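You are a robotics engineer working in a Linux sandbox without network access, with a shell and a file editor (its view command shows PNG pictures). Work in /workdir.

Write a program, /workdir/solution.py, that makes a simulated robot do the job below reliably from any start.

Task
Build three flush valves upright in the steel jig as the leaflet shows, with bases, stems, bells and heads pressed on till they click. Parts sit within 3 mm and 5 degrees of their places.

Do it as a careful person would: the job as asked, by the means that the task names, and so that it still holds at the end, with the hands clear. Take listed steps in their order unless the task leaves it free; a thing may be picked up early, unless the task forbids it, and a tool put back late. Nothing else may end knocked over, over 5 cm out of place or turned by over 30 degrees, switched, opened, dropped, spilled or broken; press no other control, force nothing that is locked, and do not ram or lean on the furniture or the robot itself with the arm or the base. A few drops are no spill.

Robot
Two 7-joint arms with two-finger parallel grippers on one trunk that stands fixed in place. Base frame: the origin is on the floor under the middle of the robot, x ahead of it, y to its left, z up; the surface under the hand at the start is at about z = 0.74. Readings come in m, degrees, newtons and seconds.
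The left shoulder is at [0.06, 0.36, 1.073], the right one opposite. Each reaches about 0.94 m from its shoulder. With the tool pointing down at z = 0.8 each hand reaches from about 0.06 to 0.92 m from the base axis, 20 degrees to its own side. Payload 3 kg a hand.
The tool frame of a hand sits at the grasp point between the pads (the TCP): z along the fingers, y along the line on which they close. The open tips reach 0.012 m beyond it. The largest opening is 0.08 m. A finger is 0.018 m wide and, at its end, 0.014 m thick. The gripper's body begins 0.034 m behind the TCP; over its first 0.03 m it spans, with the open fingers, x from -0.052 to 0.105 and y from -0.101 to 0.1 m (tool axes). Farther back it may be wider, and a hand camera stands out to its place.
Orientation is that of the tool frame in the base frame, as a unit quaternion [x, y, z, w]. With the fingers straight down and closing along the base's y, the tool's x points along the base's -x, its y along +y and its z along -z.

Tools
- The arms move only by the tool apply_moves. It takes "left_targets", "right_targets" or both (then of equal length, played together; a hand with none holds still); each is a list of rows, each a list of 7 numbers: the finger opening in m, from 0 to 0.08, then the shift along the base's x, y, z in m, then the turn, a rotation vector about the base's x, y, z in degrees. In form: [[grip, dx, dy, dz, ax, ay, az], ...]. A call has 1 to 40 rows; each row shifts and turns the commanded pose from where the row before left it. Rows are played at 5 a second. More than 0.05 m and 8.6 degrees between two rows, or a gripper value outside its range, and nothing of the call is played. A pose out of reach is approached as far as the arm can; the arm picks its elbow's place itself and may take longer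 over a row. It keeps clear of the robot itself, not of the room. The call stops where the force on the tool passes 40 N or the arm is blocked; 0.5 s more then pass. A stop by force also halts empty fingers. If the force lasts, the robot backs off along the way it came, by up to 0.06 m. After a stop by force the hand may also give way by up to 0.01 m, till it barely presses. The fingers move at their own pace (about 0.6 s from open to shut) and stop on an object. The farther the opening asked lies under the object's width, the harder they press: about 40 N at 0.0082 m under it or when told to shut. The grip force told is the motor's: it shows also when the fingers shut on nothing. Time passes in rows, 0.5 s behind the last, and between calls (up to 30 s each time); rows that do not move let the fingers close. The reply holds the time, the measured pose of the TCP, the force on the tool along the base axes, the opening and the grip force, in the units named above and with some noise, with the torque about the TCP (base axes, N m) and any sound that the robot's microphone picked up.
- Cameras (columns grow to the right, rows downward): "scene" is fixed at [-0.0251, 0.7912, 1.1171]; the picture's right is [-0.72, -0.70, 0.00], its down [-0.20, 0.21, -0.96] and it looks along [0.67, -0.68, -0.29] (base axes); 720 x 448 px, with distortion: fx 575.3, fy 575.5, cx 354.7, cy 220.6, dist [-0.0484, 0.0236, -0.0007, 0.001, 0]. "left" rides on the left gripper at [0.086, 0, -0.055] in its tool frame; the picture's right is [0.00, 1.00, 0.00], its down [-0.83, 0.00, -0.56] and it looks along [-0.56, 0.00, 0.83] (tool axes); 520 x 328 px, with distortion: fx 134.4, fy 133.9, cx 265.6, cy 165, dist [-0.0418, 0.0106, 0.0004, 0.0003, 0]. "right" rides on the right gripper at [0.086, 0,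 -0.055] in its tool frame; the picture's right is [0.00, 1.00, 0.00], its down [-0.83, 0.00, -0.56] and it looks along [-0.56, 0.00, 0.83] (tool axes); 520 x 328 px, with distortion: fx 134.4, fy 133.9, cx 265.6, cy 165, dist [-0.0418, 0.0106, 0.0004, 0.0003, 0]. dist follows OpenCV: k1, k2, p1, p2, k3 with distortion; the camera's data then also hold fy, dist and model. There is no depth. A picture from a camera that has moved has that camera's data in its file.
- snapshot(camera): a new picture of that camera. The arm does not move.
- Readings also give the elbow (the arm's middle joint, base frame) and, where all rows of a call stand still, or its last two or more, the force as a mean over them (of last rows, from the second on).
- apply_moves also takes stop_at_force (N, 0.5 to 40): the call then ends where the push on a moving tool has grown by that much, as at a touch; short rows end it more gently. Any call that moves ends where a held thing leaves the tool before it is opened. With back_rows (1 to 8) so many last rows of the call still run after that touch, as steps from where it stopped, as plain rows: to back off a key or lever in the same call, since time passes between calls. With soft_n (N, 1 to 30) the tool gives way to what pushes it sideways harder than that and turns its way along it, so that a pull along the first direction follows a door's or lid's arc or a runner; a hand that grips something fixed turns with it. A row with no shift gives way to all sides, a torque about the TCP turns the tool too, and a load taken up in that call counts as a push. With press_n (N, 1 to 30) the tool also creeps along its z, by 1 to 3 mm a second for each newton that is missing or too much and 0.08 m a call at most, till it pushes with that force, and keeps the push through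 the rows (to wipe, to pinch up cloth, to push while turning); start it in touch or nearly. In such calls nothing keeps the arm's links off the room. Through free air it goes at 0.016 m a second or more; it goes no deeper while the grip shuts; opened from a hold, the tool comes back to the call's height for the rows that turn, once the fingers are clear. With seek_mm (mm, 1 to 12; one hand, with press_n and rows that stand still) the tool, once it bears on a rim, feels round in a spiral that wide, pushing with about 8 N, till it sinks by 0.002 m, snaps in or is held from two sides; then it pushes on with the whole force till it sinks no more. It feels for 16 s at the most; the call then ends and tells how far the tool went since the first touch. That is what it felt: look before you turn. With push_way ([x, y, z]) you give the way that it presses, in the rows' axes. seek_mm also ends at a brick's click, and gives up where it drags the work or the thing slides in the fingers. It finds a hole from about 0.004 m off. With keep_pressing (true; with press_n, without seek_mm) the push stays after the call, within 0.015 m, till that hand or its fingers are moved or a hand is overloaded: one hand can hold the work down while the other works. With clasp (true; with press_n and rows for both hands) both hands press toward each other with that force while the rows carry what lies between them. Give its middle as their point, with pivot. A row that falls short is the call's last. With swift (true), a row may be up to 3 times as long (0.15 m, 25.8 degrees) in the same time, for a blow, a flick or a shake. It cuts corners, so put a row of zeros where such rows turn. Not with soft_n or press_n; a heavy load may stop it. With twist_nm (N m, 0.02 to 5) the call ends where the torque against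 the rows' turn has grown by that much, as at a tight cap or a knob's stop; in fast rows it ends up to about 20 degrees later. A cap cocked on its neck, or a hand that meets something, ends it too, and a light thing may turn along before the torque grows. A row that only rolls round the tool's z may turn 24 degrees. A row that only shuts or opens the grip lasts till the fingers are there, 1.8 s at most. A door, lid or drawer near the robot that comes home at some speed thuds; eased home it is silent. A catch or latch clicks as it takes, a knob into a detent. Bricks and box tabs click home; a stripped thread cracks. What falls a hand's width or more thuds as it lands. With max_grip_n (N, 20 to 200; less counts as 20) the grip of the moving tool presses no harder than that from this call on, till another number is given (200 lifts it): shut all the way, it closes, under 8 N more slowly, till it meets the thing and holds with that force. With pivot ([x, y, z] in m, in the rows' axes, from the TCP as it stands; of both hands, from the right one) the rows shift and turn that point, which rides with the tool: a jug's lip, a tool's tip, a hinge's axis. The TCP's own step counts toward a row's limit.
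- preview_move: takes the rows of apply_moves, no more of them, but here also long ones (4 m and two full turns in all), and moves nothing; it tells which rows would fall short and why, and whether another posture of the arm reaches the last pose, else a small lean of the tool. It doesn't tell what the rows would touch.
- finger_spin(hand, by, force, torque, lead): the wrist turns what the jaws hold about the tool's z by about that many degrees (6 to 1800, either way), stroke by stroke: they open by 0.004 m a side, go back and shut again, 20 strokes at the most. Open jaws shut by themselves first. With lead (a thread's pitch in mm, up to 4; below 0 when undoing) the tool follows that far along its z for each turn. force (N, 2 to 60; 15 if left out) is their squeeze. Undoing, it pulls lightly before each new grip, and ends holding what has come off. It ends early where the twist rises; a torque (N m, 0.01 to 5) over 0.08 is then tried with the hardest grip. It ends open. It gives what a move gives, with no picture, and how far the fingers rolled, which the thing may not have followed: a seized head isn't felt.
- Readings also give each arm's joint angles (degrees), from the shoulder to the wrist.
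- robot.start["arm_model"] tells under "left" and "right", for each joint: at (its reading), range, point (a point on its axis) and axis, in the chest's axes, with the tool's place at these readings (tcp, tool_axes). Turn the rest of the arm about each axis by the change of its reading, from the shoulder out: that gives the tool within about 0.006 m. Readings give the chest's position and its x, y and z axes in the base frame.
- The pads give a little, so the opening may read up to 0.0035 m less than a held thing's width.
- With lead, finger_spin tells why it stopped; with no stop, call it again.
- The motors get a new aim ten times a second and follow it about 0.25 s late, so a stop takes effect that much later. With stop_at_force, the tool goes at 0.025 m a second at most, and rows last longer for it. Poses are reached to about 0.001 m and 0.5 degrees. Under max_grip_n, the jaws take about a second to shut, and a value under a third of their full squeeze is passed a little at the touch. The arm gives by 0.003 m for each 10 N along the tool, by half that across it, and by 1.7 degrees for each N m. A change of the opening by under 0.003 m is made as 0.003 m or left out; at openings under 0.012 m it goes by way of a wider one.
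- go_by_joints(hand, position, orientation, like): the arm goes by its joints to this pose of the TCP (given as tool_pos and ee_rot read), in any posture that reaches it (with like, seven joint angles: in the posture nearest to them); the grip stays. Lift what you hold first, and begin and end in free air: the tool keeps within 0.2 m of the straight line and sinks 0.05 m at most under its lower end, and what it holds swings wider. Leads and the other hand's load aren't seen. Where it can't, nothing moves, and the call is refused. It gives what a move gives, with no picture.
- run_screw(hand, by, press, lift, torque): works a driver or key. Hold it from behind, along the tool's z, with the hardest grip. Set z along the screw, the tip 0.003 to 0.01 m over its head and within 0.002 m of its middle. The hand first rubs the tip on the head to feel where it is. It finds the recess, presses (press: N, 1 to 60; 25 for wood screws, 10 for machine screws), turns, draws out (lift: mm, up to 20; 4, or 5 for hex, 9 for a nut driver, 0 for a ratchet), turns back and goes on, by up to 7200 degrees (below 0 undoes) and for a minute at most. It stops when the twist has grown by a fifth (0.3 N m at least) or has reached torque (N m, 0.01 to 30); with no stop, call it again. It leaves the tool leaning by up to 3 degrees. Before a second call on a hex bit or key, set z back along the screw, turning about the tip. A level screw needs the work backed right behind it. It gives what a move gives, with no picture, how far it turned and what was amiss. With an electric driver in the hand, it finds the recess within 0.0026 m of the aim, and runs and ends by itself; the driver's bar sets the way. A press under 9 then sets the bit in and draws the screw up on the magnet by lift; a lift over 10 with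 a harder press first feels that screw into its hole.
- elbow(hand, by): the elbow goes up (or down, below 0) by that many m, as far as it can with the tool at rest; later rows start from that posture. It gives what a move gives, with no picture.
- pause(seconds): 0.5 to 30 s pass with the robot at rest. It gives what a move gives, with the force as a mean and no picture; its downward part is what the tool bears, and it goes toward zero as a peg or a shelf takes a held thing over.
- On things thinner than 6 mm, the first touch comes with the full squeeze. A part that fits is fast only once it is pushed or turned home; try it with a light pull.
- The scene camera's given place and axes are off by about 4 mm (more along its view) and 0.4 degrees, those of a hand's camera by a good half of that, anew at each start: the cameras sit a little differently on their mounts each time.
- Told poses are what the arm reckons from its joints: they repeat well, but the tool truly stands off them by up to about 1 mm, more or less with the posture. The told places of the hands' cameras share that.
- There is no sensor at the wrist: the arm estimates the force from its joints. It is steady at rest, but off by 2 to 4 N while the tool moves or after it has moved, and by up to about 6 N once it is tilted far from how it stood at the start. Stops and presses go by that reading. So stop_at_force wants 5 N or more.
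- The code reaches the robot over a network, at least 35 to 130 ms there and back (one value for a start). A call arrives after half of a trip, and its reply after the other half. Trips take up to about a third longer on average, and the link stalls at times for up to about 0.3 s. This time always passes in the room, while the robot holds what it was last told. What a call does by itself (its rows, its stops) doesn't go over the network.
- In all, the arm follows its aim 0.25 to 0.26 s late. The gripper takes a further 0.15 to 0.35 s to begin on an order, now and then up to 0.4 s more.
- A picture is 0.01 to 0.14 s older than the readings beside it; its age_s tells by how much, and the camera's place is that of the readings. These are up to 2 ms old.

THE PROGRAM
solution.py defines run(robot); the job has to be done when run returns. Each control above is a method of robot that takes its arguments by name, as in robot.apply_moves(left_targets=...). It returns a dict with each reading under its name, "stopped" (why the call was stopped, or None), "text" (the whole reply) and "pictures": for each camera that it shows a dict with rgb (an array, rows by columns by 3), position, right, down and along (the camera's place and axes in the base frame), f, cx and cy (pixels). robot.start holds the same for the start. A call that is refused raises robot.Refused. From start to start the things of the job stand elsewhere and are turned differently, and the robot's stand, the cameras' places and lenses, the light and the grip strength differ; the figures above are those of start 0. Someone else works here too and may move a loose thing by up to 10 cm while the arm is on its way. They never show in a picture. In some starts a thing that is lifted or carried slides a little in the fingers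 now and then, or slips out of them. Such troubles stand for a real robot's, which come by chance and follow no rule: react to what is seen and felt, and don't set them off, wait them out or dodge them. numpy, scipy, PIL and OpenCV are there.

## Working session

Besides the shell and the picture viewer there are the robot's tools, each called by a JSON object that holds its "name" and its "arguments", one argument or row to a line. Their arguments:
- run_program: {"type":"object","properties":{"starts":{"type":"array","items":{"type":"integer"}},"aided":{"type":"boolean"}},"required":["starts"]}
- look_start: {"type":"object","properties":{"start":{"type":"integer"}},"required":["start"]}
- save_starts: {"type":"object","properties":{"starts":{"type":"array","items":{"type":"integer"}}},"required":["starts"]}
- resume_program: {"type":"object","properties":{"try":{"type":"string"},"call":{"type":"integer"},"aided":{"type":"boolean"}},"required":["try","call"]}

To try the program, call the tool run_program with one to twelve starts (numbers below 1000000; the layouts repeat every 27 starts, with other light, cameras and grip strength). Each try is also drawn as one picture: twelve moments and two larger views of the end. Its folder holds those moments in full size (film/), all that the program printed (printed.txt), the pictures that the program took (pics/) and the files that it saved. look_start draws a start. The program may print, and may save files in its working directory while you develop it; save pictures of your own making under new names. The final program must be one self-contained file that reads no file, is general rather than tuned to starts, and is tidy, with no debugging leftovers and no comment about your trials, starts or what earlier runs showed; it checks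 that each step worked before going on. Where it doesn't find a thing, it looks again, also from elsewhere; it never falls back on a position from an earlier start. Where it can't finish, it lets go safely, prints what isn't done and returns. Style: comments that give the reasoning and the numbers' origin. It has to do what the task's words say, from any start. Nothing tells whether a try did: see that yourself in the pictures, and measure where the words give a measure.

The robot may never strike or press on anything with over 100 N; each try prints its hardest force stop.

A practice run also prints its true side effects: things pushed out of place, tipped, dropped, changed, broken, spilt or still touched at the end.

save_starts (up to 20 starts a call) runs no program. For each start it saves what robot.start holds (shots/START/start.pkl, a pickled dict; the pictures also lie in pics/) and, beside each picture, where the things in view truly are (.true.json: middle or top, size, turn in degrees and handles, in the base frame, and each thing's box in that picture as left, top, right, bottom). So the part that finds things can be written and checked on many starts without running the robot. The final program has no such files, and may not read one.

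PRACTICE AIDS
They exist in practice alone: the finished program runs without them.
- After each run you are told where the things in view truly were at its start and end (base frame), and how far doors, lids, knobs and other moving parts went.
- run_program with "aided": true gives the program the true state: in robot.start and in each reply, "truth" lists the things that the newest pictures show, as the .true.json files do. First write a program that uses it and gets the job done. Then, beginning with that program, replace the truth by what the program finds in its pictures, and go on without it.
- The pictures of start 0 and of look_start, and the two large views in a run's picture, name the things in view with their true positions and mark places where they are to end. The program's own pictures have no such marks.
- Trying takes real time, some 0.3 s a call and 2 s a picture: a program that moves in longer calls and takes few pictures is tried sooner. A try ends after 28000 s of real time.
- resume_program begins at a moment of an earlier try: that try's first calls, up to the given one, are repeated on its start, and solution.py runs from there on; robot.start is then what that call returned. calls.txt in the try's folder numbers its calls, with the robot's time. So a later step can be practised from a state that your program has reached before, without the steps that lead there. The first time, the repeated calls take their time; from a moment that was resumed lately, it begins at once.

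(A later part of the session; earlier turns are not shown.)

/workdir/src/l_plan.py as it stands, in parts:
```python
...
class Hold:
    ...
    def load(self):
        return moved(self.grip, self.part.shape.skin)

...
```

{"name": "run_program", "arguments": {
  "starts": [249,250,251,252,253,254,255,256,257],
  "aided": false
}}

```text
start 249: the program ran to its end; ended at 1111 s after 825 calls; force stops 0; side effects: none; picture: runs/051_start249/film.png
truly, at the start (base frame, m): outlet washer middle [0.563, 0.433, 0.759], turned -88.0 degrees; disc seal middle [0.665, 0.436, 0.76], turned -88.0 degrees; outlet washer middle [0.566, 0.336, 0.759], turned -88.0 degrees; disc seal middle [0.668, 0.339, 0.76], turned -88.0 degrees; outlet washer middle [0.568, 0.239, 0.759], turned -88.0 degrees; disc seal middle [0.67, 0.242, 0.76], turned -88.0 degrees; outlet base middle [0.771, 0.439, 0.787], turned -88.0 degrees; overflow stem middle [0.783, -0.213, 0.866], turned -89.0 degrees; valve bell middle [0.671, -0.216, 0.805], turned -89.0 degrees; lifting head middle [0.534, -0.098, 0.754], turned 27.0 degrees; outlet base middle [0.774, 0.342, 0.787], turned -63.0 degrees; overflow stem middle [0.785, -0.31, 0.866], turned -89.0 degrees; valve bell middle [0.673, -0.313, 0.805], turned -49.0 degrees; lifting head middle [0.505, -0.255, 0.76], turned 32.0 degrees; outlet base middle [0.776, 0.245, 0.787], turned -38.0 degrees; overflow stem middle [0.832, -0.462, 0.763], turned -55.0 degrees
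truly, at the end (base frame, m): outlet washer middle [0.69, 0.011, 0.801], turned -106.0 degrees; disc seal middle [0.69, 0.121, 0.812], turned -148.0 degrees; outlet washer middle [0.691, -0.099, 0.801], turned -69.0 degrees; disc seal middle [0.689, 0.011, 0.812], turned -127.0 degrees; outlet washer middle [0.691, 0.121, 0.801], turned -68.0 degrees; disc seal middle [0.691, -0.1, 0.812], turned -69.0 degrees; outlet base middle [0.69, 0.011, 0.797], turned -119.0 degrees; overflow stem middle [0.69, 0.011, 0.928], turned -108.0 degrees; valve bell middle [0.691, -0.099, 0.89], turned -78.0 degrees; lifting head middle [0.69, 0.105, 1.034], turned -91.0 degrees; outlet base middle [0.691, -0.099, 0.797], turned -83.0 degrees; overflow stem middle [0.69, 0.121, 0.928], turned -49.0 degrees; valve bell middle [0.69, 0.011, 0.89], turned -129.0 degrees; lifting head middle [0.691, -0.116, 1.034], turned -89.0 degrees; outlet base middle [0.691, 0.121, 0.797], turned -48.0 degrees; overflow stem middle [0.691, -0.1, 0.928], turned -109.0 degrees
Not this time: the washer slipped out of the fingers.
All three valves are built.

start 250: the program ran to its end; ended at 1115 s after 783 calls; force stops 0; side effects: none; picture: runs/051_start250/film.png
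truly, at the start (base frame, m): outlet washer middle [0.567, 0.377, 0.759], turned -90.0 degrees; disc seal middle [0.669, 0.377, 0.76], turned -90.0 degrees; outlet washer middle [0.567, 0.28, 0.759], turned -90.0 degrees; disc seal middle [0.669, 0.28, 0.76], turned -90.0 degrees; outlet washer middle [0.567, 0.183, 0.759], turned -90.0 degrees; disc seal middle [0.669, 0.183, 0.76], turned -90.0 degrees; outlet base middle [0.775, 0.377, 0.787], turned -90.0 degrees; overflow stem middle [0.874, -0.352, 0.764], turned 147.0 degrees; valve bell middle [0.534, -0.109, 0.776], turned -149.0 degrees; lifting head middle [0.584, -0.224, 0.76], turned 7.0 degrees; outlet base middle [0.775, 0.28, 0.787], turned -65.0 degrees; overflow stem middle [0.781, -0.36, 0.866], turned -90.0 degrees; valve bell middle [0.669, -0.36, 0.805], turned -50.0 degrees; lifting head middle [0.559, -0.366, 0.76], turned -90.0 degrees; outlet base middle [0.775, 0.183, 0.787], turned -40.0 degrees; overflow stem middle [0.8, -0.496, 0.765], turned 121.0 degrees
truly, at the end (base frame, m): disc seal middle [0.689, 0.069, 0.812], turned -158.0 degrees; disc seal middle [0.689, -0.151, 0.812], turned 70.0 degrees; disc seal middle [0.69, -0.04, 0.812], turned -60.0 degrees; outlet base middle [0.69, -0.15, 0.797], turned -11.0 degrees; overflow stem middle [0.69, -0.04, 0.928], turned -70.0 degrees; valve bell middle [0.69, 0.07, 0.89], turned 28.0 degrees; lifting head middle [0.69, -0.166, 1.034], turned -90.0 degrees; outlet base middle [0.69, -0.04, 0.797], turned -115.0 degrees; overflow stem middle [0.689, 0.069, 0.928], turned -38.0 degrees; valve bell middle [0.69, -0.15, 0.89], turned -30.0 degrees; lifting head middle [0.689, 0.053, 1.034], turned -90.0 degrees; outlet base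 middle [0.69, 0.07, 0.797], turned -9.0 degrees; overflow stem middle [0.69, -0.15, 0.928], turned -121.0 degrees; valve bell middle [0.69, -0.04, 0.89], turned 145.0 degrees; lifting head middle [0.69, -0.056, 1.034], turned -89.0 degrees
Not this time: the bell lies otherwise than planned for.
All three valves are built.

start 251: the program ran to its end; ended at 1246 s after 869 calls; force stops 0; side effects: none; picture: runs/051_start251/film.png
truly, at the start (base frame, m): outlet washer middle [0.417, 0.377, 0.759], turned -90.0 degrees; disc seal middle [0.519, 0.377, 0.76], turned -90.0 degrees; outlet washer middle [0.417, 0.28, 0.759], turned -90.0 degrees; disc seal middle [0.519, 0.28, 0.76], turned -90.0 degrees; outlet washer middle [0.417, 0.183, 0.759], turned -90.0 degrees; disc seal middle [0.519, 0.183, 0.76], turned -90.0 degrees; outlet base middle [0.625, 0.377, 0.787], turned -90.0 degrees; overflow stem middle [0.631, -0.263, 0.866], turned -90.0 degrees; valve bell middle [0.415, -0.128, 0.776], turned -179.0 degrees; lifting head middle [0.356, -0.244, 0.76], turned -129.0 degrees; outlet base middle [0.625, 0.28, 0.787], turned -65.0 degrees; overflow stem middle [0.698, -0.358, 0.763], turned 30.0 degrees; valve bell middle [0.551, -0.383, 0.782], turned -85.0 degrees; lifting head middle [0.409, -0.366, 0.76], turned -90.0 degrees; outlet base middle [0.625, 0.183, 0.787], turned -40.0 degrees; overflow stem middle [0.645, -0.504, 0.768], turned -68.0 degrees
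truly, at the end (base frame, m): outlet washer middle [0.54, 0.07, 0.801], turned -120.0 degrees; disc seal middle [0.539, 0.069, 0.812], turned 170.0 degrees; disc seal middle [0.54, -0.039, 0.812], turned -151.0 degrees; disc seal middle [0.54, -0.15, 0.812], turned -69.0 degrees; outlet base middle [0.541, -0.15, 0.797], turned -149.0 degrees; overflow stem middle [0.539, 0.069, 0.928], turned -92.0 degrees; valve bell middle [0.54, 0.07, 0.89], turned 58.0 degrees; lifting head middle [0.539, 0.053, 1.034], turned -91.0 degrees; outlet base middle [0.54, -0.04, 0.797], turned -124.0 degrees; overflow stem middle [0.54, -0.039, 0.928], turned -39.0 degrees; valve bell middle [0.541, -0.15, 0.89], turned -45.0 degrees; lifting head middle [0.54, -0.167, 1.034], turned -91.0 degrees; outlet base middle [0.54, 0.07, 0.797], turned -100.0 degrees; overflow stem middle [0.54, -0.15, 0.928], turned -40.0 degrees; valve bell middle [0.54, -0.04, 0.89], turned 127.0 degrees; lifting head middle [0.54, -0.055, 1.034], turned -90.0 degrees
All three valves are built.

start 252: the program ran to its end; ended at 1144 s after 822 calls; force stops 0; side effects: none; picture: runs/051_start252/film.png
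truly, at the start (base frame, m): outlet washer middle [0.519, 0.286, 0.759], turned -91.0 degrees; disc seal middle [0.621, 0.285, 0.76], turned -91.0 degrees; outlet washer middle [0.517, 0.189, 0.759], turned -91.0 degrees; disc seal middle [0.619, 0.188, 0.76], turned -91.0 degrees; outlet washer middle [0.516, 0.092, 0.759], turned -91.0 degrees; disc seal middle [0.618, 0.091, 0.76], turned -91.0 degrees; outlet base middle [0.727, 0.283, 0.787], turned -91.0 degrees; overflow stem middle [0.728, -0.368, 0.866], turned -91.0 degrees; valve bell middle [0.616, -0.367, 0.805], turned -91.0 degrees; lifting head middle [0.485, -0.32, 0.76], turned 84.0 degrees; outlet base middle [0.725, 0.186, 0.787], turned -66.0 degrees; overflow stem middle [0.922, -0.452, 0.763], turned -73.0 degrees; valve bell middle [0.615, -0.464, 0.805], turned -51.0 degrees; lifting head middle [0.488, -0.479, 0.76], turned -29.0 degrees; outlet base middle [0.724, 0.089, 0.787], turned -41.0 degrees; overflow stem middle [0.669, -0.68, 0.765], turned 140.0 degrees
truly, at the end (base frame, m): outlet washer middle [0.64, -0.139, 0.801], turned -90.0 degrees; disc seal middle [0.64, -0.03, 0.812], turned -142.0 degrees; outlet washer middle [0.641, -0.25, 0.801], turned -121.0 degrees; disc seal middle [0.64, -0.139, 0.812], turned -61.0 degrees; outlet washer middle [0.641, -0.03, 0.801], turned -130.0 degrees; disc seal middle [0.64, -0.25, 0.812], turned -141.0 degrees; outlet base middle [0.641, -0.03, 0.797], turned -171.0 degrees; overflow stem middle [0.64, -0.03, 0.928], turned -63.0 degrees; valve bell middle [0.641, -0.25, 0.89], turned -81.0 degrees; lifting head middle [0.64, -0.266, 1.034], turned -90.0 degrees; outlet base middle [0.64, -0.139, 0.797], turned -95.0 degrees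; overflow stem middle [0.64, -0.25, 0.928], turned -21.0 degrees; valve bell middle [0.64, -0.139, 0.89], turned -150.0 degrees; lifting head middle [0.64, -0.155, 1.034], turned -90.0 degrees; outlet base middle [0.641, -0.25, 0.797], turned -101.0 degrees; overflow stem middle [0.64, -0.139, 0.928], turned 30.0 degrees
All three valves are built.

start 253: the program ran to its end; ended at 968 s after 720 calls; force stops 0; side effects: none; picture: runs/051_start253/film.png
truly, at the start (base frame, m): outlet washer middle [0.509, 0.421, 0.759], turned -85.0 degrees; disc seal middle [0.61, 0.429, 0.76], turned -85.0 degrees; outlet washer middle [0.516, 0.325, 0.759], turned -85.0 degrees; disc seal middle [0.618, 0.333, 0.76], turned -85.0 degrees; outlet washer middle [0.524, 0.228, 0.759], turned -85.0 degrees; disc seal middle [0.626, 0.236, 0.76], turned -85.0 degrees; outlet base middle [0.716, 0.438, 0.787], turned -85.0 degrees; overflow stem middle [0.731, -0.213, 0.866], turned -90.0 degrees; valve bell middle [0.619, -0.213, 0.805], turned -90.0 degrees; lifting head middle [0.488, -0.079, 0.754], turned 167.0 degrees; outlet base middle [0.724, 0.341, 0.787], turned -60.0 degrees; overflow stem middle [0.856, -0.404, 0.78], turned -1.0 degrees; valve bell middle [0.619, -0.31, 0.805], turned -50.0 degrees; lifting head middle [0.447, -0.385, 0.758], turned -52.0 degrees; outlet base middle [0.731, 0.244, 0.787], turned -35.0 degrees; overflow stem middle [0.813, -0.312, 0.764], turned 167.0 degrees
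truly, at the end (base frame, m): disc seal middle [0.641, 0.121, 0.812], turned -136.0 degrees; disc seal middle [0.64, -0.1, 0.812], turned -47.0 degrees; disc seal middle [0.641, 0.01, 0.812], turned -114.0 degrees; outlet base middle [0.64, 0.01, 0.797], turned -115.0 degrees; overflow stem middle [0.641, 0.121, 0.928], turned -92.0 degrees; valve bell middle [0.619, -0.213, 0.805], turned -90.0 degrees; lifting head middle [0.641, 0.105, 1.034], turned -90.0 degrees; outlet base middle [0.641, -0.1, 0.797], turned -140.0 degrees; overflow stem middle [0.855, -0.405, 0.78], turned -1.0 degrees; valve bell middle [0.64, 0.01, 0.89], turned -40.0 degrees; lifting head middle [0.447, -0.385, 0.758], turned -52.0 degrees; outlet base middle [0.64, 0.12, 0.797], turned 88.0 degrees; overflow stem middle [0.641, 0.01, 0.928], turned -111.0 degrees; valve bell middle [0.64, 0.12, 0.89], turned 159.0 degrees; lifting head middle [0.641, -0.006, 1.034], turned -90.0 degrees
Not this time: the base slipped out of the fingers.
Not this time: the stem does not come free.
A stem is wedged in the tray's wall, and was left there.
Valve 3 from the left lacks its stem, bell, head.

start 254: the program ran to its end; ended at 1259 s after 933 calls; force stops 0; side effects: none; picture: runs/051_start254/film.png
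truly, at the start (base frame, m): outlet washer middle [0.41, 0.423, 0.759], turned -87.0 degrees; disc seal middle [0.512, 0.429, 0.76], turned -87.0 degrees; outlet washer middle [0.416, 0.326, 0.759], turned -87.0 degrees; disc seal middle [0.518, 0.332, 0.76], turned -87.0 degrees; outlet washer middle [0.422, 0.229, 0.759], turned -87.0 degrees; disc seal middle [0.524, 0.235, 0.76], turned -87.0 degrees; outlet base middle [0.618, 0.435, 0.787], turned -87.0 degrees; overflow stem middle [0.631, -0.213, 0.866], turned -90.0 degrees; valve bell middle [0.409, -0.023, 0.776], turned 122.0 degrees; lifting head middle [0.353, -0.216, 0.76], turned 136.0 degrees; outlet base middle [0.624, 0.338, 0.787], turned -62.0 degrees; overflow stem middle [0.732, -0.3, 0.764], turned 72.0 degrees; valve bell middle [0.519, -0.31, 0.805], turned -50.0 degrees; lifting head middle [0.338, -0.387, 0.756], turned 111.0 degrees; outlet base middle [0.629, 0.241, 0.787], turned -37.0 degrees; overflow stem middle [0.645, -0.463, 0.767], turned -106.0 degrees
truly, at the end (base frame, m): disc seal middle [0.539, 0.119, 0.812], turned -76.0 degrees; outlet washer middle [0.54, 0.01, 0.801], turned -120.0 degrees; disc seal middle [0.539, 0.011, 0.812], turned 159.0 degrees; outlet washer middle [0.54, -0.1, 0.801], turned -98.0 degrees; disc seal middle [0.538, -0.1, 0.812], turned 172.0 degrees; outlet base middle [0.54, 0.01, 0.797], turned -167.0 degrees; overflow stem middle [0.539, 0.119, 0.928], turned -58.0 degrees; valve bell middle [0.539, 0.12, 0.89], turned 46.0 degrees; lifting head middle [0.539, -0.005, 1.034], turned -90.0 degrees; outlet base middle [0.54, -0.1, 0.797], turned -143.0 degrees; overflow stem middle [0.539, 0.011, 0.928], turned -62.0 degrees; valve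 bell middle [0.54, 0.01, 0.89], turned 0.0 degrees; lifting head middle [0.539, -0.116, 1.034], turned -91.0 degrees; outlet base middle [0.539, 0.12, 0.797], turned -36.0 degrees; overflow stem middle [0.539, -0.1, 0.928], turned -92.0 degrees; valve bell middle [0.54, -0.1, 0.89], turned -39.0 degrees
All three valves are built.

start 255: the program ran to its end; ended at 1091 s after 790 calls; force stops 0; side effects: none; picture: runs/051_start255/film.png
truly, at the start (base frame, m): outlet washer middle [0.513, 0.428, 0.759], turned -89.0 degrees; disc seal middle [0.615, 0.429, 0.76], turned -89.0 degrees; outlet washer middle [0.514, 0.331, 0.759], turned -89.0 degrees; disc seal middle [0.616, 0.332, 0.76], turned -89.0 degrees; outlet washer middle [0.515, 0.234, 0.759], turned -89.0 degrees; disc seal middle [0.617, 0.235, 0.76], turned -89.0 degrees; outlet base middle [0.721, 0.43, 0.787], turned -89.0 degrees; overflow stem middle [0.741, -0.226, 0.866], turned -89.0 degrees; valve bell middle [0.473, -0.048, 0.776], turned 140.0 degrees; lifting head middle [0.461, -0.26, 0.76], turned -119.0 degrees; outlet base middle [0.722, 0.333, 0.787], turned -64.0 degrees; overflow stem middle [0.839, -0.283, 0.765], turned 88.0 degrees; valve bell middle [0.63, -0.325, 0.805], turned -49.0 degrees; lifting head middle [0.52, -0.333, 0.76], turned -89.0 degrees; outlet base middle [0.723, 0.236, 0.787], turned -39.0 degrees; overflow stem middle [0.6, -0.539, 0.764], turned 143.0 degrees
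truly, at the end (base frame, m): outlet washer middle [0.641, 0.12, 0.801], turned -30.0 degrees; disc seal middle [0.641, 0.12, 0.812], turned -140.0 degrees; disc seal middle [0.639, 0.01, 0.812], turned -68.0 degrees; disc seal middle [0.641, -0.099, 0.812], turned -110.0 degrees; outlet base middle [0.639, 0.011, 0.797], turned -80.0 degrees; overflow stem middle [0.641, 0.12, 0.928], turned -59.0 degrees; valve bell middle [0.641, 0.12, 0.89], turned 44.0 degrees; lifting head middle [0.641, 0.104, 1.034], turned -89.0 degrees; outlet base middle [0.64, -0.099, 0.797], turned -144.0 degrees; overflow stem middle [0.639, 0.01, 0.928], turned -29.0 degrees; valve bell middle [0.639, 0.011, 0.89], turned -10.0 degrees; lifting head middle [0.639, -0.006, 1.034], turned -90.0 degrees; outlet base middle [0.641, 0.12, 0.797], turned -40.0 degrees; overflow stem middle [0.641, -0.099, 0.928], turned -35.0 degrees; valve bell middle [0.64, -0.099, 0.89], turned -147.0 degrees; lifting head middle [0.641, -0.115, 1.034], turned -89.0 degrees
Not this time: the head is not where it was.
All three valves are built.

start 256: the program ran to its end; ended at 2431 s after 1403 calls; force stops 0; side effects: fv stem3 on the floor; picture: runs/051_start256/film.png
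truly, at the start (base frame, m): outlet washer middle [0.567, 0.427, 0.759], turned -90.0 degrees; disc seal middle [0.669, 0.427, 0.76], turned -90.0 degrees; outlet washer middle [0.567, 0.33, 0.759], turned -90.0 degrees; disc seal middle [0.669, 0.33, 0.76], turned -90.0 degrees; outlet washer middle [0.567, 0.233, 0.759], turned -90.0 degrees; disc seal middle [0.669, 0.233, 0.76], turned -90.0 degrees; outlet base middle [0.775, 0.427, 0.787], turned -90.0 degrees; overflow stem middle [0.781, -0.213, 0.866], turned -90.0 degrees; valve bell middle [0.669, -0.213, 0.805], turned -90.0 degrees; lifting head middle [0.543, -0.092, 0.754], turned -106.0 degrees; outlet base middle [0.775, 0.33, 0.787], turned -65.0 degrees; overflow stem middle [0.864, -0.304, 0.765], turned 155.0 degrees; valve bell middle [0.669, -0.31, 0.805], turned -50.0 degrees; lifting head middle [0.548, -0.33, 0.76], turned -51.0 degrees; outlet base middle [0.775, 0.233, 0.787], turned -40.0 degrees; overflow stem middle [0.981, -0.424, 0.764], turned 121.0 degrees
truly, at the end (base frame, m): disc seal middle [0.69, 0.12, 0.812], turned -150.0 degrees; outlet washer middle [0.69, -0.1, 0.801], turned -70.0 degrees; disc seal middle [0.69, -0.1, 0.812], turned -100.0 degrees; disc seal middle [0.688, 0.009, 0.812], turned -90.0 degrees; outlet base middle [0.69, -0.1, 0.797], turned -119.0 degrees; overflow stem middle [0.69, 0.12, 0.928], turned -60.0 degrees; valve bell middle [0.689, 0.01, 0.89], turned -80.0 degrees; lifting head middle [0.689, 0.103, 1.034], turned -91.0 degrees; outlet base middle [0.689, 0.01, 0.797], turned -84.0 degrees; overflow stem middle [0.689, 0.009, 0.928], turned -102.0 degrees; valve bell middle [0.689, 0.12, 0.89], turned -180.0 degrees; lifting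 head middle [0.548, -0.33, 0.76], turned -51.0 degrees; outlet base middle [0.689, 0.12, 0.797], turned -49.0 degrees; overflow stem middle [0.457, -1.002, 0.024], turned -147.0 degrees; valve bell middle [0.683, -0.485, 0.776], turned -55.0 degrees; lifting head middle [0.689, -0.007, 1.034], turned -89.0 degrees
Not this time: the stem lies otherwise than planned for.
Not this time: the stem is not where it was.
Valve 3 from the left lacks its stem, bell, head.

start 257: the program ran to its end; ended at 1167 s after 841 calls; force stops 0; side effects: none; picture: runs/051_start257/film.png
truly, at the start (base frame, m): outlet washer middle [0.517, 0.327, 0.759], turned -90.0 degrees; disc seal middle [0.619, 0.327, 0.76], turned -90.0 degrees; outlet washer middle [0.517, 0.23, 0.759], turned -90.0 degrees; disc seal middle [0.619, 0.23, 0.76], turned -90.0 degrees; outlet washer middle [0.517, 0.133, 0.759], turned -90.0 degrees; disc seal middle [0.619, 0.133, 0.76], turned -90.0 degrees; outlet base middle [0.725, 0.327, 0.787], turned -90.0 degrees; overflow stem middle [0.817, -0.436, 0.765], turned -163.0 degrees; valve bell middle [0.51, -0.177, 0.776], turned 60.0 degrees; lifting head middle [0.491, -0.101, 0.754], turned 81.0 degrees; outlet base middle [0.725, 0.23, 0.787], turned -65.0 degrees; overflow stem middle [0.731, -0.41, 0.866], turned -90.0 degrees; valve bell middle [0.619, -0.41, 0.805], turned -50.0 degrees; lifting head middle [0.449, -0.408, 0.759], turned -76.0 degrees; outlet base middle [0.725, 0.133, 0.787], turned -40.0 degrees; overflow stem middle [0.77, -0.564, 0.763], turned -72.0 degrees
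truly, at the end (base frame, m): outlet washer middle [0.64, -0.09, 0.801], turned -111.0 degrees; disc seal middle [0.641, 0.02, 0.812], turned -159.0 degrees; outlet washer middle [0.64, -0.201, 0.801], turned -130.0 degrees; disc seal middle [0.64, -0.091, 0.812], turned -154.0 degrees; outlet washer middle [0.641, 0.02, 0.801], turned -71.0 degrees; disc seal middle [0.641, -0.201, 0.812], turned -70.0 degrees; outlet base middle [0.641, 0.02, 0.797], turned -110.0 degrees; overflow stem middle [0.64, -0.091, 0.928], turned -52.0 degrees; valve bell middle [0.641, 0.02, 0.89], turned -115.0 degrees; lifting head middle [0.64, -0.107, 1.034], turned -90.0 degrees; outlet base middle [0.64, -0.09, 0.797], turned -65.0 degrees; overflow stem middle [0.641, 0.02, 0.928], turned 2.0 degrees; valve bell middle [0.64, -0.201, 0.89], turned -30.0 degrees; lifting head middle [0.641, -0.217, 1.034], turned -90.0 degrees; outlet base middle [0.64, -0.201, 0.797], turned -111.0 degrees; overflow stem middle [0.641, -0.201, 0.928], turned -14.0 degrees
Not this time: the stem lies otherwise than planned for.
Not this time: the head slipped out of the fingers.
All three valves are built.
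```

View /workdir/runs/051_start256/film.png

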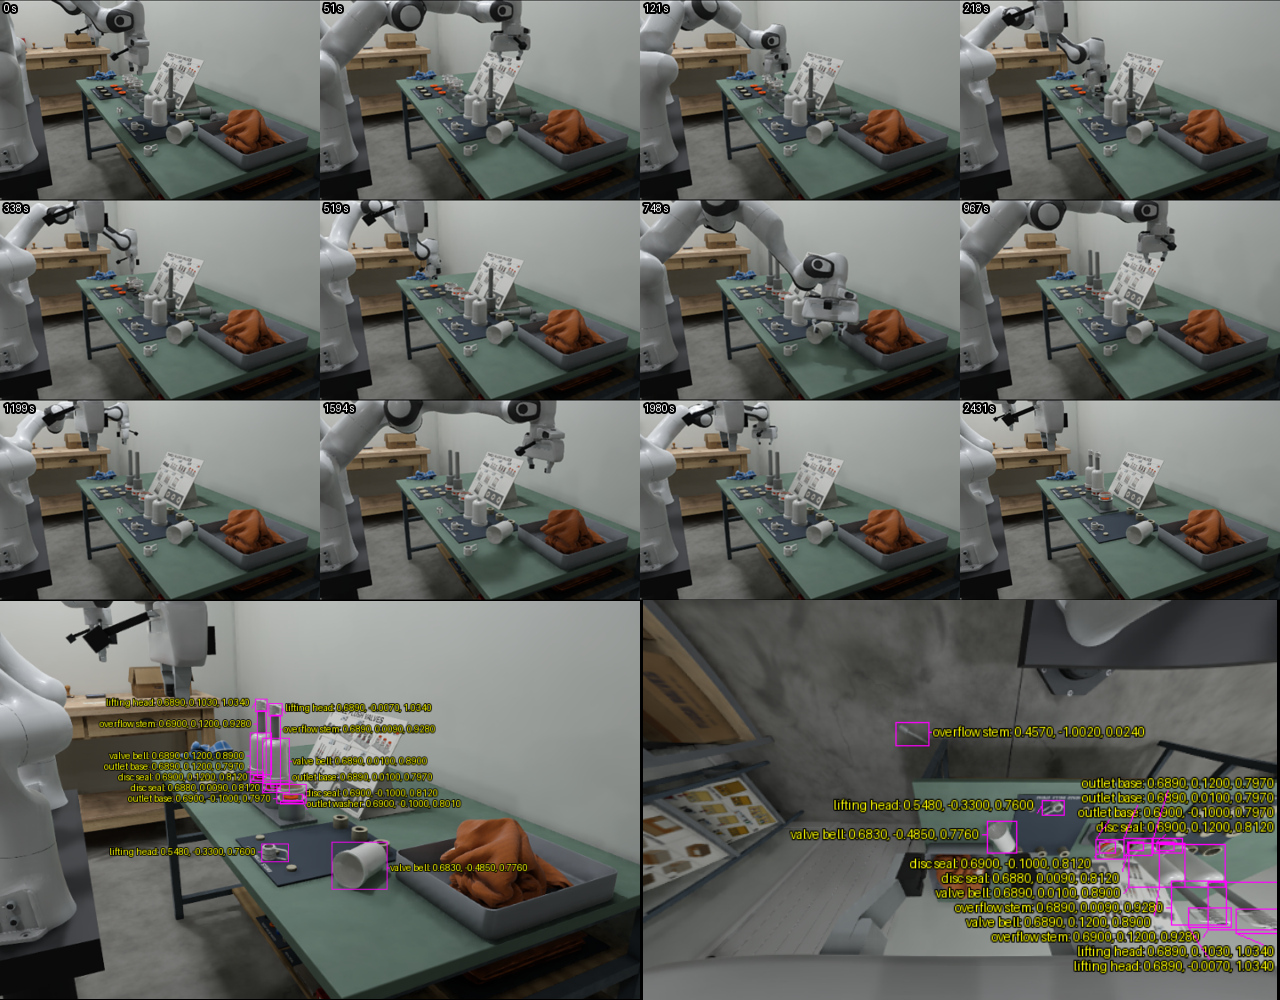

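```bash
cd /workdir; python - <<'E'
import json,glob,os
run='runs/051_start256'
T={int(l.split()[0]):float(l.split()[1]) for l in open(run+'/calls.txt') if l[0].isdigit()}
for f in sorted(glob.glob(run+'/pics/*.json'),key=lambda f:int(os.path.basename(f).split('_')[0])):
    n=int(os.path.basename(f).split('_')[0]); d=json.load(open(f))
    if 430<n<720: print(n,f.split('_')[-1][0],T.get(n),[round(x,2) for x in d['position']],end=' | ')
E
```

```text
437 l 587.9 [0.6, 0.48, 0.86] | 441 l 597.0 [0.7, 0.2, 0.93] | 445 l 599.5 [0.7, 0.2, 0.92] | 456 l 614.2 [0.66, 0.17, 0.93] | 459 l 621.4 [0.65, 0.08, 0.94] | 465 r 631.4 [0.73, -0.35, 0.92] | 468 r 637.1 [0.73, -0.34, 0.87] | 472 r 643.0 [0.74, -0.33, 0.86] | 481 r 652.5 [0.75, -0.3, 0.9] | 487 r 658.7 [0.71, 0.03, 0.96] | 489 l 662.6 [0.51, 0.12, 0.98] | 493 r 669.5 [0.71, 0.03, 0.91] | 495 l 670.8 [0.51, 0.12, 0.98] | 510 r 693.1 [0.77, -0.26, 0.88] | 517 r 710.0 [0.76, -0.26, 0.9] | 520 r 713.0 [0.76, -0.26, 0.88] | 523 r 716.7 [0.76, -0.26, 0.86] | 533 r 728.0 [0.76, -0.26, 0.88] | 539 r 735.1 [0.7, -0.04, 1.09] | 541 l 738.9 [0.52, -0.04, 0.98] | 546 r 745.4 [0.7, -0.04, 1.05] | 548 l 748.7 [0.52, -0.04, 0.98] | 562 r 768.7 [0.78, -0.45, 0.88] | 566 r 772.2 [0.78, -0.45, 0.84] | 569 r 776.1 [0.79, -0.45, 0.82] | 579 r 817.6 [0.81, -0.46, 0.83] | 585 r 824.1 [0.49, -0.75, 0.86] | 592 r 865.9 [0.48, -0.77, 0.84] | 598 r 871.8 [0.59, -0.67, 0.95] | 605 r 880.6 [0.78, -0.67, 1.1] | 608 r 883.9 [0.64, -0.81, 1.11] | 612 r 922.3 [0.5, -0.76, 1.11] | 615 r 925.9 [0.45, -0.64, 1.11] | 618 r 929.3 [0.5, -0.53, 1.11] | 621 r 932.6 [0.64, -0.48, 1.11] | 626 r 937.2 [0.8, -0.62, 1.11] | 629 r 942.1 [0.67, -0.75, 1.11] | 632 r 963.7 [0.52, -0.71, 1.11] | 635 r 967.3 [0.47, -0.59, 1.1] | 638 r 970.7 [0.52, -0.47, 1.11] | 641 r 973.9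 [0.67, -0.43, 1.11] | 645 r 978.3 [0.88, -0.56, 1.1] | 649 r 982.9 [0.79, -0.69, 1.11] | 652 r 1006.5 [0.72, -0.67, 1.11] | 655 r 1009.8 [0.7, -0.57, 1.11] | 658 r 1013.3 [0.74, -0.46, 1.1] | 661 r 1017.4 [0.82, -0.4, 1.11] | 666 r 1023.6 [0.8, -0.32, 1.11] | 669 r 1031.0 [0.67, -0.45, 1.11] | 672 r 1034.3 [0.52, -0.41, 1.11] | 675 r 1051.9 [0.47, -0.29, 1.1] | 678 r 1055.4 [0.52, -0.17, 1.11] | 682 r 1058.8 [0.67, -0.13, 1.11] | 686 r 1064.0 [0.9, -0.33, 1.11] | 690 r 1082.8 [0.84, -0.45, 1.11] | 693 r 1088.4 [0.76, -0.41, 1.11] | 696 r 1097.2 [0.73, -0.29, 1.11] | 699 r 1100.3 [0.75, -0.18, 1.11] | 703 r 1104.8 [0.83, -0.15, 1.11] | 707 r 1108.2 [0.8, -0.02, 1.11] | 711 r 1127.1 [0.67, -0.15, 1.11] | 714 r 1132.4 [0.52, -0.11, 1.11] | 718 r 1139.4 [0.47, 0.01, 1.11] | 
```

```bash
cd /workdir; python - <<'E'
import cv2,numpy as np
run='runs/051_start256/pics/'
ims=[cv2.imread(run+'%d_right.png'%n) for n in (569,579,585,592,598,605)]
for im,n in zip(ims,(569,579,585,592,598,605)): cv2.putText(im,str(n),(4,18),0,.6,(0,255,255),2)
cv2.imwrite('v/a.png',np.vstack([np.hstack(ims[:3]),np.hstack(ims[3:])]))
E
sed -n 568,606p runs/051_start256/calls.txt | tr '\n' ';'
```

```text
568 776.0 s pause;569 776.1 s snapshot;570 778.2 s go_by_joints;571 779.3 s pause;572 779.4 s snapshot;573 809.3 s go_by_joints;574 813.0 s go_by_joints;575 814.1 s pause;576 814.2 s snapshot;577 816.4 s go_by_joints;578 817.5 s pause;579 817.6 s snapshot;580 819.5 s go_by_joints;581 820.6 s pause;582 820.8 s snapshot;583 822.7 s go_by_joints;584 824.0 s pause;585 824.1 s snapshot;586 826.1 s go_by_joints;587 827.4 s pause;588 827.5 s snapshot;589 829.6 s go_by_joints;590 830.7 s pause;591 830.9 s snapshot;592 865.9 s go_by_joints;593 867.0 s pause;594 867.2 s snapshot;595 869.0 s go_by_joints;596 870.6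 s go_by_joints;597 871.7 s pause;598 871.8 s snapshot;599 874.0 s go_by_joints;600 875.1 s pause;601 875.2 s snapshot;602 877.2 s go_by_joints;603 878.4 s pause;604 878.5 s snapshot;605 880.6 s go_by_joints;606 881.8 s pause;
```

View /workdir/v/a.png

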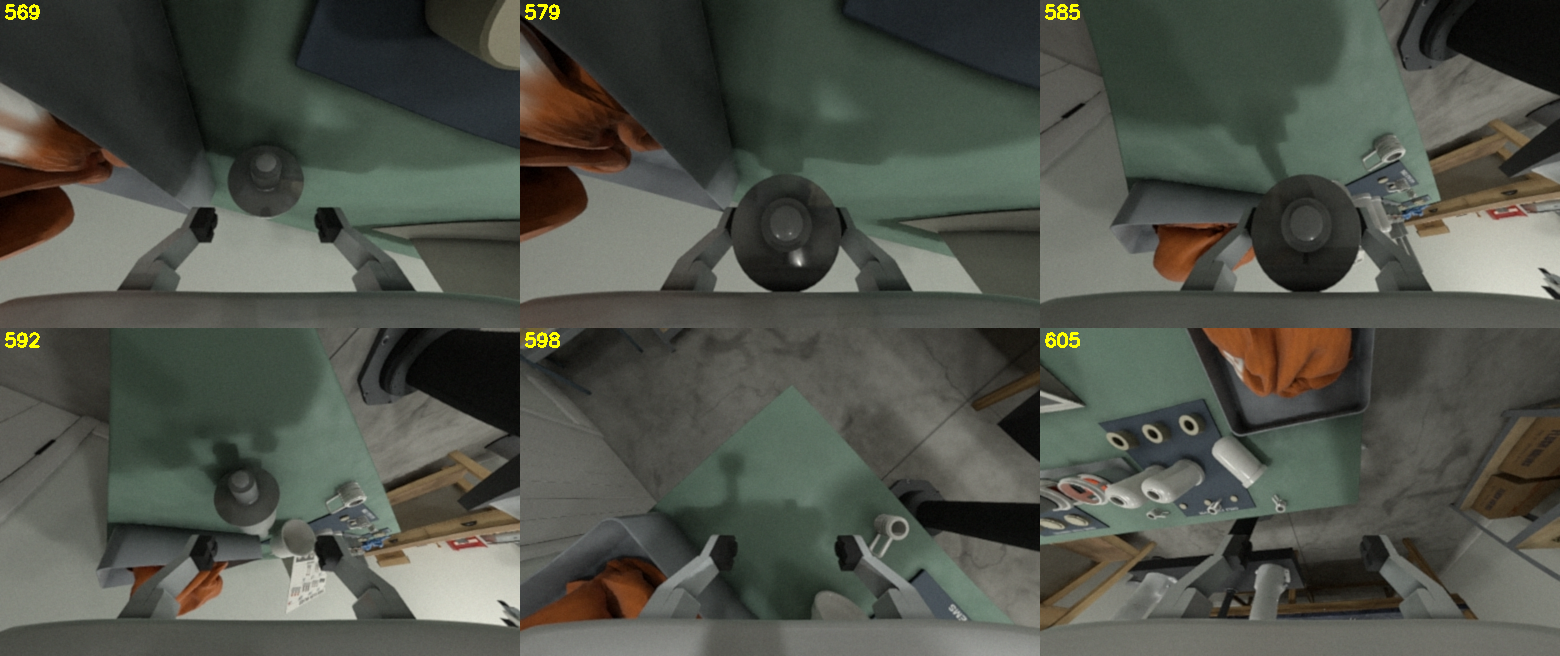

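```bash
cd /workdir; python - <<'E'
import json,glob,os
run='runs/051_start256'
C=[l.split() for l in open(run+'/calls.txt') if l[0].isdigit()]
S=[c for c in C if c[3]=='snapshot']
F=[f for f in sorted(glob.glob(run+'/pics/*.json'),key=lambda f:int(os.path.basename(f).split('_')[0])) if not os.path.basename(f).startswith('000')]
print(len(S),len(F))
for c,f in zip(S,F):
    n=int(os.path.basename(f).split('_')[0])
    if 505<n<606: print(n,c[:2],end='; ')
print(); print(' ; '.join(' '.join(c) for c in C[505:545]))
E
grep -h " placed .* stem" -A3 runs/0[34]*/log.txt | grep -E "placed|seen" | cut -c1-100 | head -60
```

```text
330 330
510 ['465', '631.4']; 517 ['471', '640.3']; 520 ['474', '644.3']; 523 ['477', '647.3']; 533 ['487', '658.7']; 539 ['493', '669.5']; 541 ['495', '670.8']; 546 ['499', '674.9']; 548 ['501', '676.1']; 562 ['515', '706.5']; 566 ['518', '710.1']; 569 ['521', '713.2']; 579 ['531', '724.7']; 585 ['537', '732.3']; 592 ['544', '741.7']; 598 ['549', '748.8']; 605 ['556', '760.3']; 
506 684.8 s apply_moves ; 507 686.2 s apply_moves ; 508 688.2 s go_by_joints ; 509 691.5 s go_by_joints ; 510 693.1 s apply_moves ; 511 701.1 s apply_moves ; 512 703.0 s go_by_joints ; 513 705.2 s go_by_joints ; 514 706.4 s pause ; 515 706.5 s snapshot ; 516 708.9 s apply_moves ; 517 710.0 s pause ; 518 710.1 s snapshot ; 519 711.9 s apply_moves ; 520 713.0 s pause ; 521 713.2 s snapshot ; 522 715.9 s apply_moves ; 523 716.7 s apply_moves ; 524 717.6 s apply_moves ; 525 718.4 s apply_moves ; 526 719.8 s apply_moves ; 527 720.8 s apply_moves ; 528 722.0 s apply_moves ; 529 723.4 s apply_moves ; 530 724.5 s pause ; 531 724.7 s snapshot ; 532 726.0 s go_by_joints ; 533 728.0 s go_by_joints ; 534 730.1 s go_by_joints ; 535 731.0 s go_by_joints ; 536 732.1 s pause ; 537 732.3 s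 snapshot ; 538 733.3 s apply_moves ; 539 735.1 s apply_moves ; 540 737.6 s apply_moves ; 541 738.9 s apply_moves ; 542 740.5 s apply_moves ; 543 741.6 s pause ; 544 741.7 s snapshot ; 545 744.2 s apply_moves
775 placed #76 stem sup 0.42/105 [-8.6 -4.3 -0.3 -0.  -0.1  0.7] err[-0.5 -1.4  1.2]/96
783 seen #77 stem sup 0.67 0.67/117 [ 1.   0.2  0.  -0.   0.  -0.2] err[ 0.1 -1.1  1.3]/96 
785 seen #78 stem sup 0.70 0.67/115 [ 1.2  0.2 -0.  -0.   0.  -0.2] err[ 0.3 -1.2  1.3]/96 0.71@2 0.
670 placed #64 stem sup 0.55/123 [-12.   -1.7  -0.1   0.1  -0.2  -1.8] err[-1.4  2.2 -0.1]/96
677 seen #65 stem sup 0.58 0.58/114 [ 0.1 -0.3  0.   0.  -0.  -0.2] err[-1.   2.  -0.1]/96 
680 seen #66 stem sup 0.65 0.66/114 [ 0.1 -0.3 -0.   0.  -0.  -0.2] err[-1.   2.  -0.1]/96 
731 placed #69 stem sup 0.67/102 [-10.1  -2.8  -0.8  -0.2  -0.1   1.4] err[-0.6 -0.5  0.7]/96
737 seen #70 stem sup 0.73 0.73/128 [ 0.4  0.5 -0.1 -0.   0.  -0. ] err[-0.3 -0.   0.7]/96 
740 seen #71 stem sup 0.77 0.76/128 [ 0.2  0.9 -0.  -0.   0.  -0. ] err[-0.5  0.4  0.7]/96 
790 placed #68 stem sup 0.64/131 [-0.8 -0.  -0.1  0.  -0.1 -1. ] err[0.3 0.2 0.2]/96
800 seen #69 stem sup 0.71 0.71/123 [-0.2 -0.2  0.  -0.  -0.  -0.1] err[ 0.4 -0.   0.2]/96 
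803 seen #70 stem sup 0.72 0.67/119 [-0.4 -0.1 -0.  -0.  -0.  -0.2] err[0.3 0.1 0.2]/96 
726 placed #69 stem sup 0.23/125 [ 3.3  3.9  0.1 -0.1  0.1 -1.1] err[-16.8 -15.7  -0.1]/96
710 placed #68 stem sup 0.54/122 [ 1.3  3.6 -0.  -0.   0.1  0.8] err[-1.6  1.7  0.2]/96
716 seen #69 stem sup 0.56 0.56/123 [ 0.6  0.2  0.   0.  -0.  -0.2] err[-0.7  2.2  0.3]/96 
719 seen #70 stem sup 0.61 0.61/112 [ 0.7  0.2 -0.   0.   0.  -0.2] err[-0.6  2.2  0.3]/96 0.63@2 0.
901 placed #78 stem sup 0.57/123 [-13.3  -0.3  -0.2   0.1  -0.2   1.9] err[ 1.2 -1.2 -0.8]/96
909 seen #79 stem sup 0.02 0.02/124 [-0.  0.  0.  0.  0. -0.]  0.02@2 0.03@5
640 placed #65 stem sup 0.70/93 [15.6 -1.3  0.6  0.   0.3 -2.7] err[0.3 0.1 0.1]/96
647 seen #66 stem sup 0.69 0.69/109 [-0.   0.1 -0.  -0.   0.  -0.1] err[0.2 0.2 0.1]/96 
650 seen #67 stem sup 0.68 0.61/110 [ 0.1  0.1 -0.  -0.   0.  -0.1] err[0.2 0.2 0.1]/96 
1848 placed #104 stem sup 0.48/125 [ 2.3 -5.4 -0.1  0.1 -0.  -1.3] err[ 0.3 -0.4 -0.6]/96
1857 seen #105 stem sup 0.65 0.65/96 [-0.8  1.5 -0.1 -0.   0.   0.4] err[-0.4  0.5 -0.7]/96 
1860 seen #106 stem sup 0.67 0.62/101 [-0.8  1.8 -0.1 -0.1  0.   0.5] err[-0.3  0.5 -0.7]/96 
1959 placed #116 stem sup 0.62/121 [-11.6   9.1  -0.2  -0.3  -0.2  -2.4] err[ 1.1  1.1 -1.1]/96
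1966 seen #117 stem sup 0.63 0.63/124 [-1.7 -1.9 -0.1  0.2 -0.1  0.1] err[-0.8 -0.6 -0.9]/96 L *0.52
1969 seen #118 stem sup 0.65 0.61/109 [-1.8 -2.2  0.5  0.1 -0.1  0.1] err[-0.8 -1.  -0.4]/96 L *0.54
883 placed #68 stem sup 0.69/127 [ 0.4  0.2  0.1 -0.   0.   0.2] err[-0.6 -0.3  0.3]/96
892 seen #69 stem sup 0.71 0.71/107 [-0.1 -0.8 -0.   0.   0.   0. ] err[-0.7 -1.   0.3]/96 
896 seen #70 stem sup 0.72 0.65/95 [-0.2 -0.8  0.   0.   0.   0. ] err[-0.8 -1.1  0.4]/96 
829 placed #68 stem sup 0.67/116 [-1.3  1.4 -0.  -0.  -0.  -0.6] err[ 0.5 -0.4 -0.6]/96
838 seen #69 stem sup 0.58 0.58/108 [-0.   0.8  0.  -0.  -0.  -0.2] err[ 0.7  0.2 -0.6]/96 0.63@2
842 seen #70 stem sup 0.64 0.60/98 [-1.3 -0.8  0.8 -0.   0.  -0. ] err[-0.8 -1.2  0.2]/96 L *0.58@2
740 placed #70 stem sup 0.59/98 [ 4.4 -4.8  0.1  0.2  0.1  1.9] err[ 0.6 -0.2 -0.3]/96
746 seen #71 stem sup 0.70 0.70/105 [-0.8 -0.7  0.   0.   0.   0.1] err[-0.3 -0.8 -0.3]/96 
750 seen #72 stem sup 0.71 0.63/94 [-1.  -0.8  0.1 -0.   0.   0.1] err[-0.5 -0.9 -0.2]/96 
711 placed #63 stem sup 0.75/122 [ 8.7  6.9  1.3 -0.3 -0.1  1.6] err[ 0.9 -0.3  0.2]/96
717 seen #64 stem sup 0.65 0.65/97 [-0.   0.1 -0.   0.   0.   0.1] err[ 0.7 -0.3  0.2]/96 0.65@2 0.6
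721 seen #65 stem sup 0.68 0.64/102 [-0.2  0.1  0.  -0.   0.   0.1] err[ 0.5 -0.3  0.2]/96 0.68@2 0.
768 placed #72 stem sup 0.56/126 [ 0.2  0.1  0.1 -0.1 -0.  -0.5] err[-0.6 -1.   0.5]/96
774 seen #73 stem sup 0.62 0.62/105 [-0.5 -0.4  0.  -0.  -0.  -0.2] err[-0.8 -1.6  0.5]/96 
778 seen #74 stem sup 0.63 0.58/96 [-0.4 -0.6  0.  -0.  -0.  -0.1] err[-0.7 -1.8  0.5]/96 
974 placed #75 stem sup 0.73/123 [-10.7  -3.8   0.8  -0.   -0.2  -1.6] err[-0.3 -0.6  0.1]/96
981 seen #76 stem sup 0.63 0.63/101 [ 0.7 -0.1  0.   0.  -0.  -0.1] err[ 0.6 -0.6  0.1]/96 0.68@2 0.
985 seen #77 stem sup 0.69 0.68/106 [ 0.8 -0.1 -0.1  0.  -0.  -0.1] err[ 0.8 -0.7  0.1]/96 0.70@2 0.
```

```bash
cd /workdir; f=$(grep -l "^901 placed #78 stem" runs/*/log.txt); echo $f; awk '$1>=880 && $1<=1000' $f | cut -c1-130 | head -20; f=$(grep -l "^726 placed #69 stem" runs/*/log.txt); echo $f; awk '$1>=700 && $1<=800' $f | cut -c1-130 | head -20
cat > solution.py <<'E'
import numpy as np
def show(r):
    t=r['truth']; t=t['things'] if isinstance(t,dict) else t
    return [x['centre'] for x in t if 'stem' in x['name'] and x['centre'][1]<-.4]
def run(robot):
    print(robot.start.get('right_tool_pos'))
    for i in range(10):
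        r=robot.snapshot(camera='right'); print(i,show(r))
        r=robot.pause(seconds=.5); print(r['clock'],end=' ')
E
```

```text
runs/041_start125/log.txt
881 grip gap 61.2 34.2 [-0.2 -0.8  0.7  0.1  0.1 -0.2] [1.1 0.4 2.1]
885 held #76 stem sup 0.60/101 [-0.2  0.  -0.2 -0.   0.   0. ] err[1.4 0.7 0.1]/97 0.63@2 0.63@2 0.63@2 
892 held #77 stem sup 0.54/101 [-0.1  0.  -0.  -0.   0.  -0. ] err[ 0.1 -1.4  0.2]/96  
897 touch stem [ 0.9  0.5 -0.5] F [-0.2 -1.   2.3] STOP
901 placed #78 stem sup 0.57/123 [-13.3  -0.3  -0.2   0.1  -0.2   1.9] err[ 1.2 -1.2 -0.8]/96
901 plan ----- stem right h119 p-89 cost 1.1  [ 581.2 -131.2  763.2] call 675 real 1209 s
909 seen #79 stem sup 0.02 0.02/124 [-0.  0.  0.  0.  0. -0.]  0.02@2 0.03@5
909 trouble TROUBLE the stem is not where it was call 680 [ 581.  -138.1  848.9]
910 HEARD apply  thud
940 found #80 stem sup 0.26/512 [ 740.4 -250.5  931.6] tilt 0 
970 found #81 stem sup 0.22/558 [ 740.1 -275.8  925.1] tilt 12 
runs/036_start119/log.txt
704 grip gap 22.6 38.4 [-0.3  0.1  0.3 -0.4 -0.3 -0. ] [0.8 0.  1.6]
708 held #67 stem sup 0.51/37 [-0.1 -0.   0.2 -0.   0.2  0. ] err[0.1 1.  0.3]/91  
715 held #68 stem sup 0.37/36 [ 0.   0.  -0.2  0.  -0.2 -0. ] err[0.2 0.1 0.5]/95  
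719 touch stem [0.5 0.1 0.3] F [0.1 0.5 2. ] STOP
726 placed #69 stem sup 0.23/125 [ 3.3  3.9  0.1 -0.1  0.1 -1.1] err[-16.8 -15.7  -0.1]/96
726 trouble TROUBLE the stem is not where it was put call 536 [ 751.7 -326.4  916.9]
752 found #70 stem sup 0.49/758 [ 783.6 -334.7  762.7] tilt 95 err[ 0.6  0.3 -1.3]/96
752 plan ----- stem right h119 p-89 cost 1.2  [ 783.6 -334.7  762.7] call 558 real 940 s
768 seen #71 stem sup 0.66 0.66/123 [-0.1  0.4 -0.  -0.  -0.  -0. ] err[ 0.4  0.6 -1.3]/96 
771 seen #72 stem sup 0.66 0.61/116 [-0.   0.5 -0.  -0.  -0.  -0. ] err[ 0.5  0.7 -1.3]/96 
773 seen #73 stem sup 0.67 0.61/98 [ 0.1  0.4  0.  -0.  -0.  -0. ] err[ 0.6  0.6 -1.2]/96 0.70@2 0.70@2 0.70@2
780 grip gap 22.6 39.1 [ 0.1 -0.6  0.4  0.1  0.1 -0.1] [0.  0.1 1.9]
783 held #74 stem sup 0.54/29 [-0.1  0.   0.1  0.   0.2 -0. ] err[-0.1  0.8 -0.4]/95  
797 post dist 257 along 0.93
799 held #75 stem sup 0.55/150 [ 0.3 -0.1 -1.1  0.  -0.3  0.1] err[ 0.2 -0.2 -0.7]/0  W
```

{"name": "resume_program", "arguments": {
  "try": "runs/051_start256",
  "call": 542,
  "aided": true
}}

```text
start 256: the program ran to its end; ended at 753 s after 20 calls; force stops 0; side effects: none; picture: runs/052_start256/film.png
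truly, at the start (base frame, m): outlet washer middle [0.567, 0.427, 0.759], turned -90.0 degrees; disc seal middle [0.669, 0.427, 0.76], turned -90.0 degrees; outlet washer middle [0.567, 0.33, 0.759], turned -90.0 degrees; disc seal middle [0.669, 0.33, 0.76], turned -90.0 degrees; outlet washer middle [0.567, 0.233, 0.759], turned -90.0 degrees; disc seal middle [0.669, 0.233, 0.76], turned -90.0 degrees; outlet base middle [0.775, 0.427, 0.787], turned -90.0 degrees; overflow stem middle [0.781, -0.213, 0.866], turned -90.0 degrees; valve bell middle [0.669, -0.213, 0.805], turned -90.0 degrees; lifting head middle [0.543, -0.092, 0.754], turned -106.0 degrees; outlet base middle [0.775, 0.33, 0.787], turned -65.0 degrees; overflow stem middle [0.864, -0.304, 0.765], turned 155.0 degrees; valve bell middle [0.669, -0.31, 0.805], turned -50.0 degrees; lifting head middle [0.548, -0.33, 0.76], turned -51.0 degrees; outlet base middle [0.775, 0.233, 0.787], turned -40.0 degrees; overflow stem middle [0.981, -0.424, 0.764], turned 121.0 degrees
truly, at the end (base frame, m): outlet washer middle [0.689, 0.12, 0.801], turned -110.0 degrees; disc seal middle [0.689, 0.121, 0.812], turned -151.0 degrees; outlet washer middle [0.69, -0.1, 0.801], turned -70.0 degrees; disc seal middle [0.69, -0.1, 0.812], turned -100.0 degrees; outlet washer middle [0.69, 0.011, 0.801], turned -69.0 degrees; disc seal middle [0.689, 0.01, 0.812], turned -90.0 degrees; outlet base middle [0.69, -0.1, 0.797], turned -119.0 degrees; overflow stem middle [0.689, 0.121, 0.928], turned -60.0 degrees; valve bell middle [0.669, -0.213, 0.805], turned -90.0 degrees; lifting head middle [0.543, -0.092, 0.754], turned -106.0 degrees; outlet base middle [0.69, 0.011, 0.797], turned -85.0 degrees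; overflow stem middle [0.689, 0.01, 0.928], turned -102.0 degrees; valve bell middle [0.669, -0.31, 0.805], turned -50.0 degrees; lifting head middle [0.548, -0.33, 0.76], turned -51.0 degrees; outlet base middle [0.689, 0.12, 0.797], turned -49.0 degrees; overflow stem middle [0.62, -0.636, 0.764], turned 140.0 degrees
[0.5488, -0.7032, 0.8265]
0 [[0.62, -0.636, 0.764]]
741.8 1 [[0.62, -0.636, 0.764]]
743.0 2 [[0.62, -0.636, 0.764]]
744.3 3 [[0.62, -0.636, 0.764]]
745.5 4 [[0.62, -0.636, 0.764]]
746.8 5 [[0.62, -0.636, 0.764]]
748.0 6 [[0.62, -0.636, 0.764]]
749.3 7 [[0.62, -0.636, 0.764]]
750.6 8 [[0.62, -0.636, 0.764]]
751.9 9 [[0.62, -0.636, 0.764]]
753.1
```

```bash
cd /workdir; sed -n 543,552p runs/051_start256/calls.txt | tr '\n' ';'
cat > solution.py <<'E'
import numpy as np
def show(r):
    t=r['truth']; t=t['things'] if isinstance(t,dict) else t
    return [x['centre'] for x in t if 'stem' in x['name'] and x['centre'][1]<-.4]
def run(robot):
    s=robot.start; print(s.get('right_tool_pos'),s.get('right_ee_rot'),s.get('right_joint angles'),s.get('right_finger_gap'),s.get('stopped'))
    for i in range(3):
        r=robot.snapshot(camera='scene'); print(i,show(r))
        r=robot.pause(seconds=.5); print(r['clock'],end=' ')
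E
```

```text
543 741.6 s pause;544 741.7 s snapshot;545 744.2 s apply_moves;546 745.4 s go_by_joints;547 747.6 s go_by_joints;548 748.7 s pause;549 748.8 s snapshot;550 750.5 s apply_moves;551 752.1 s apply_moves;552 754.5 s apply_moves;
```

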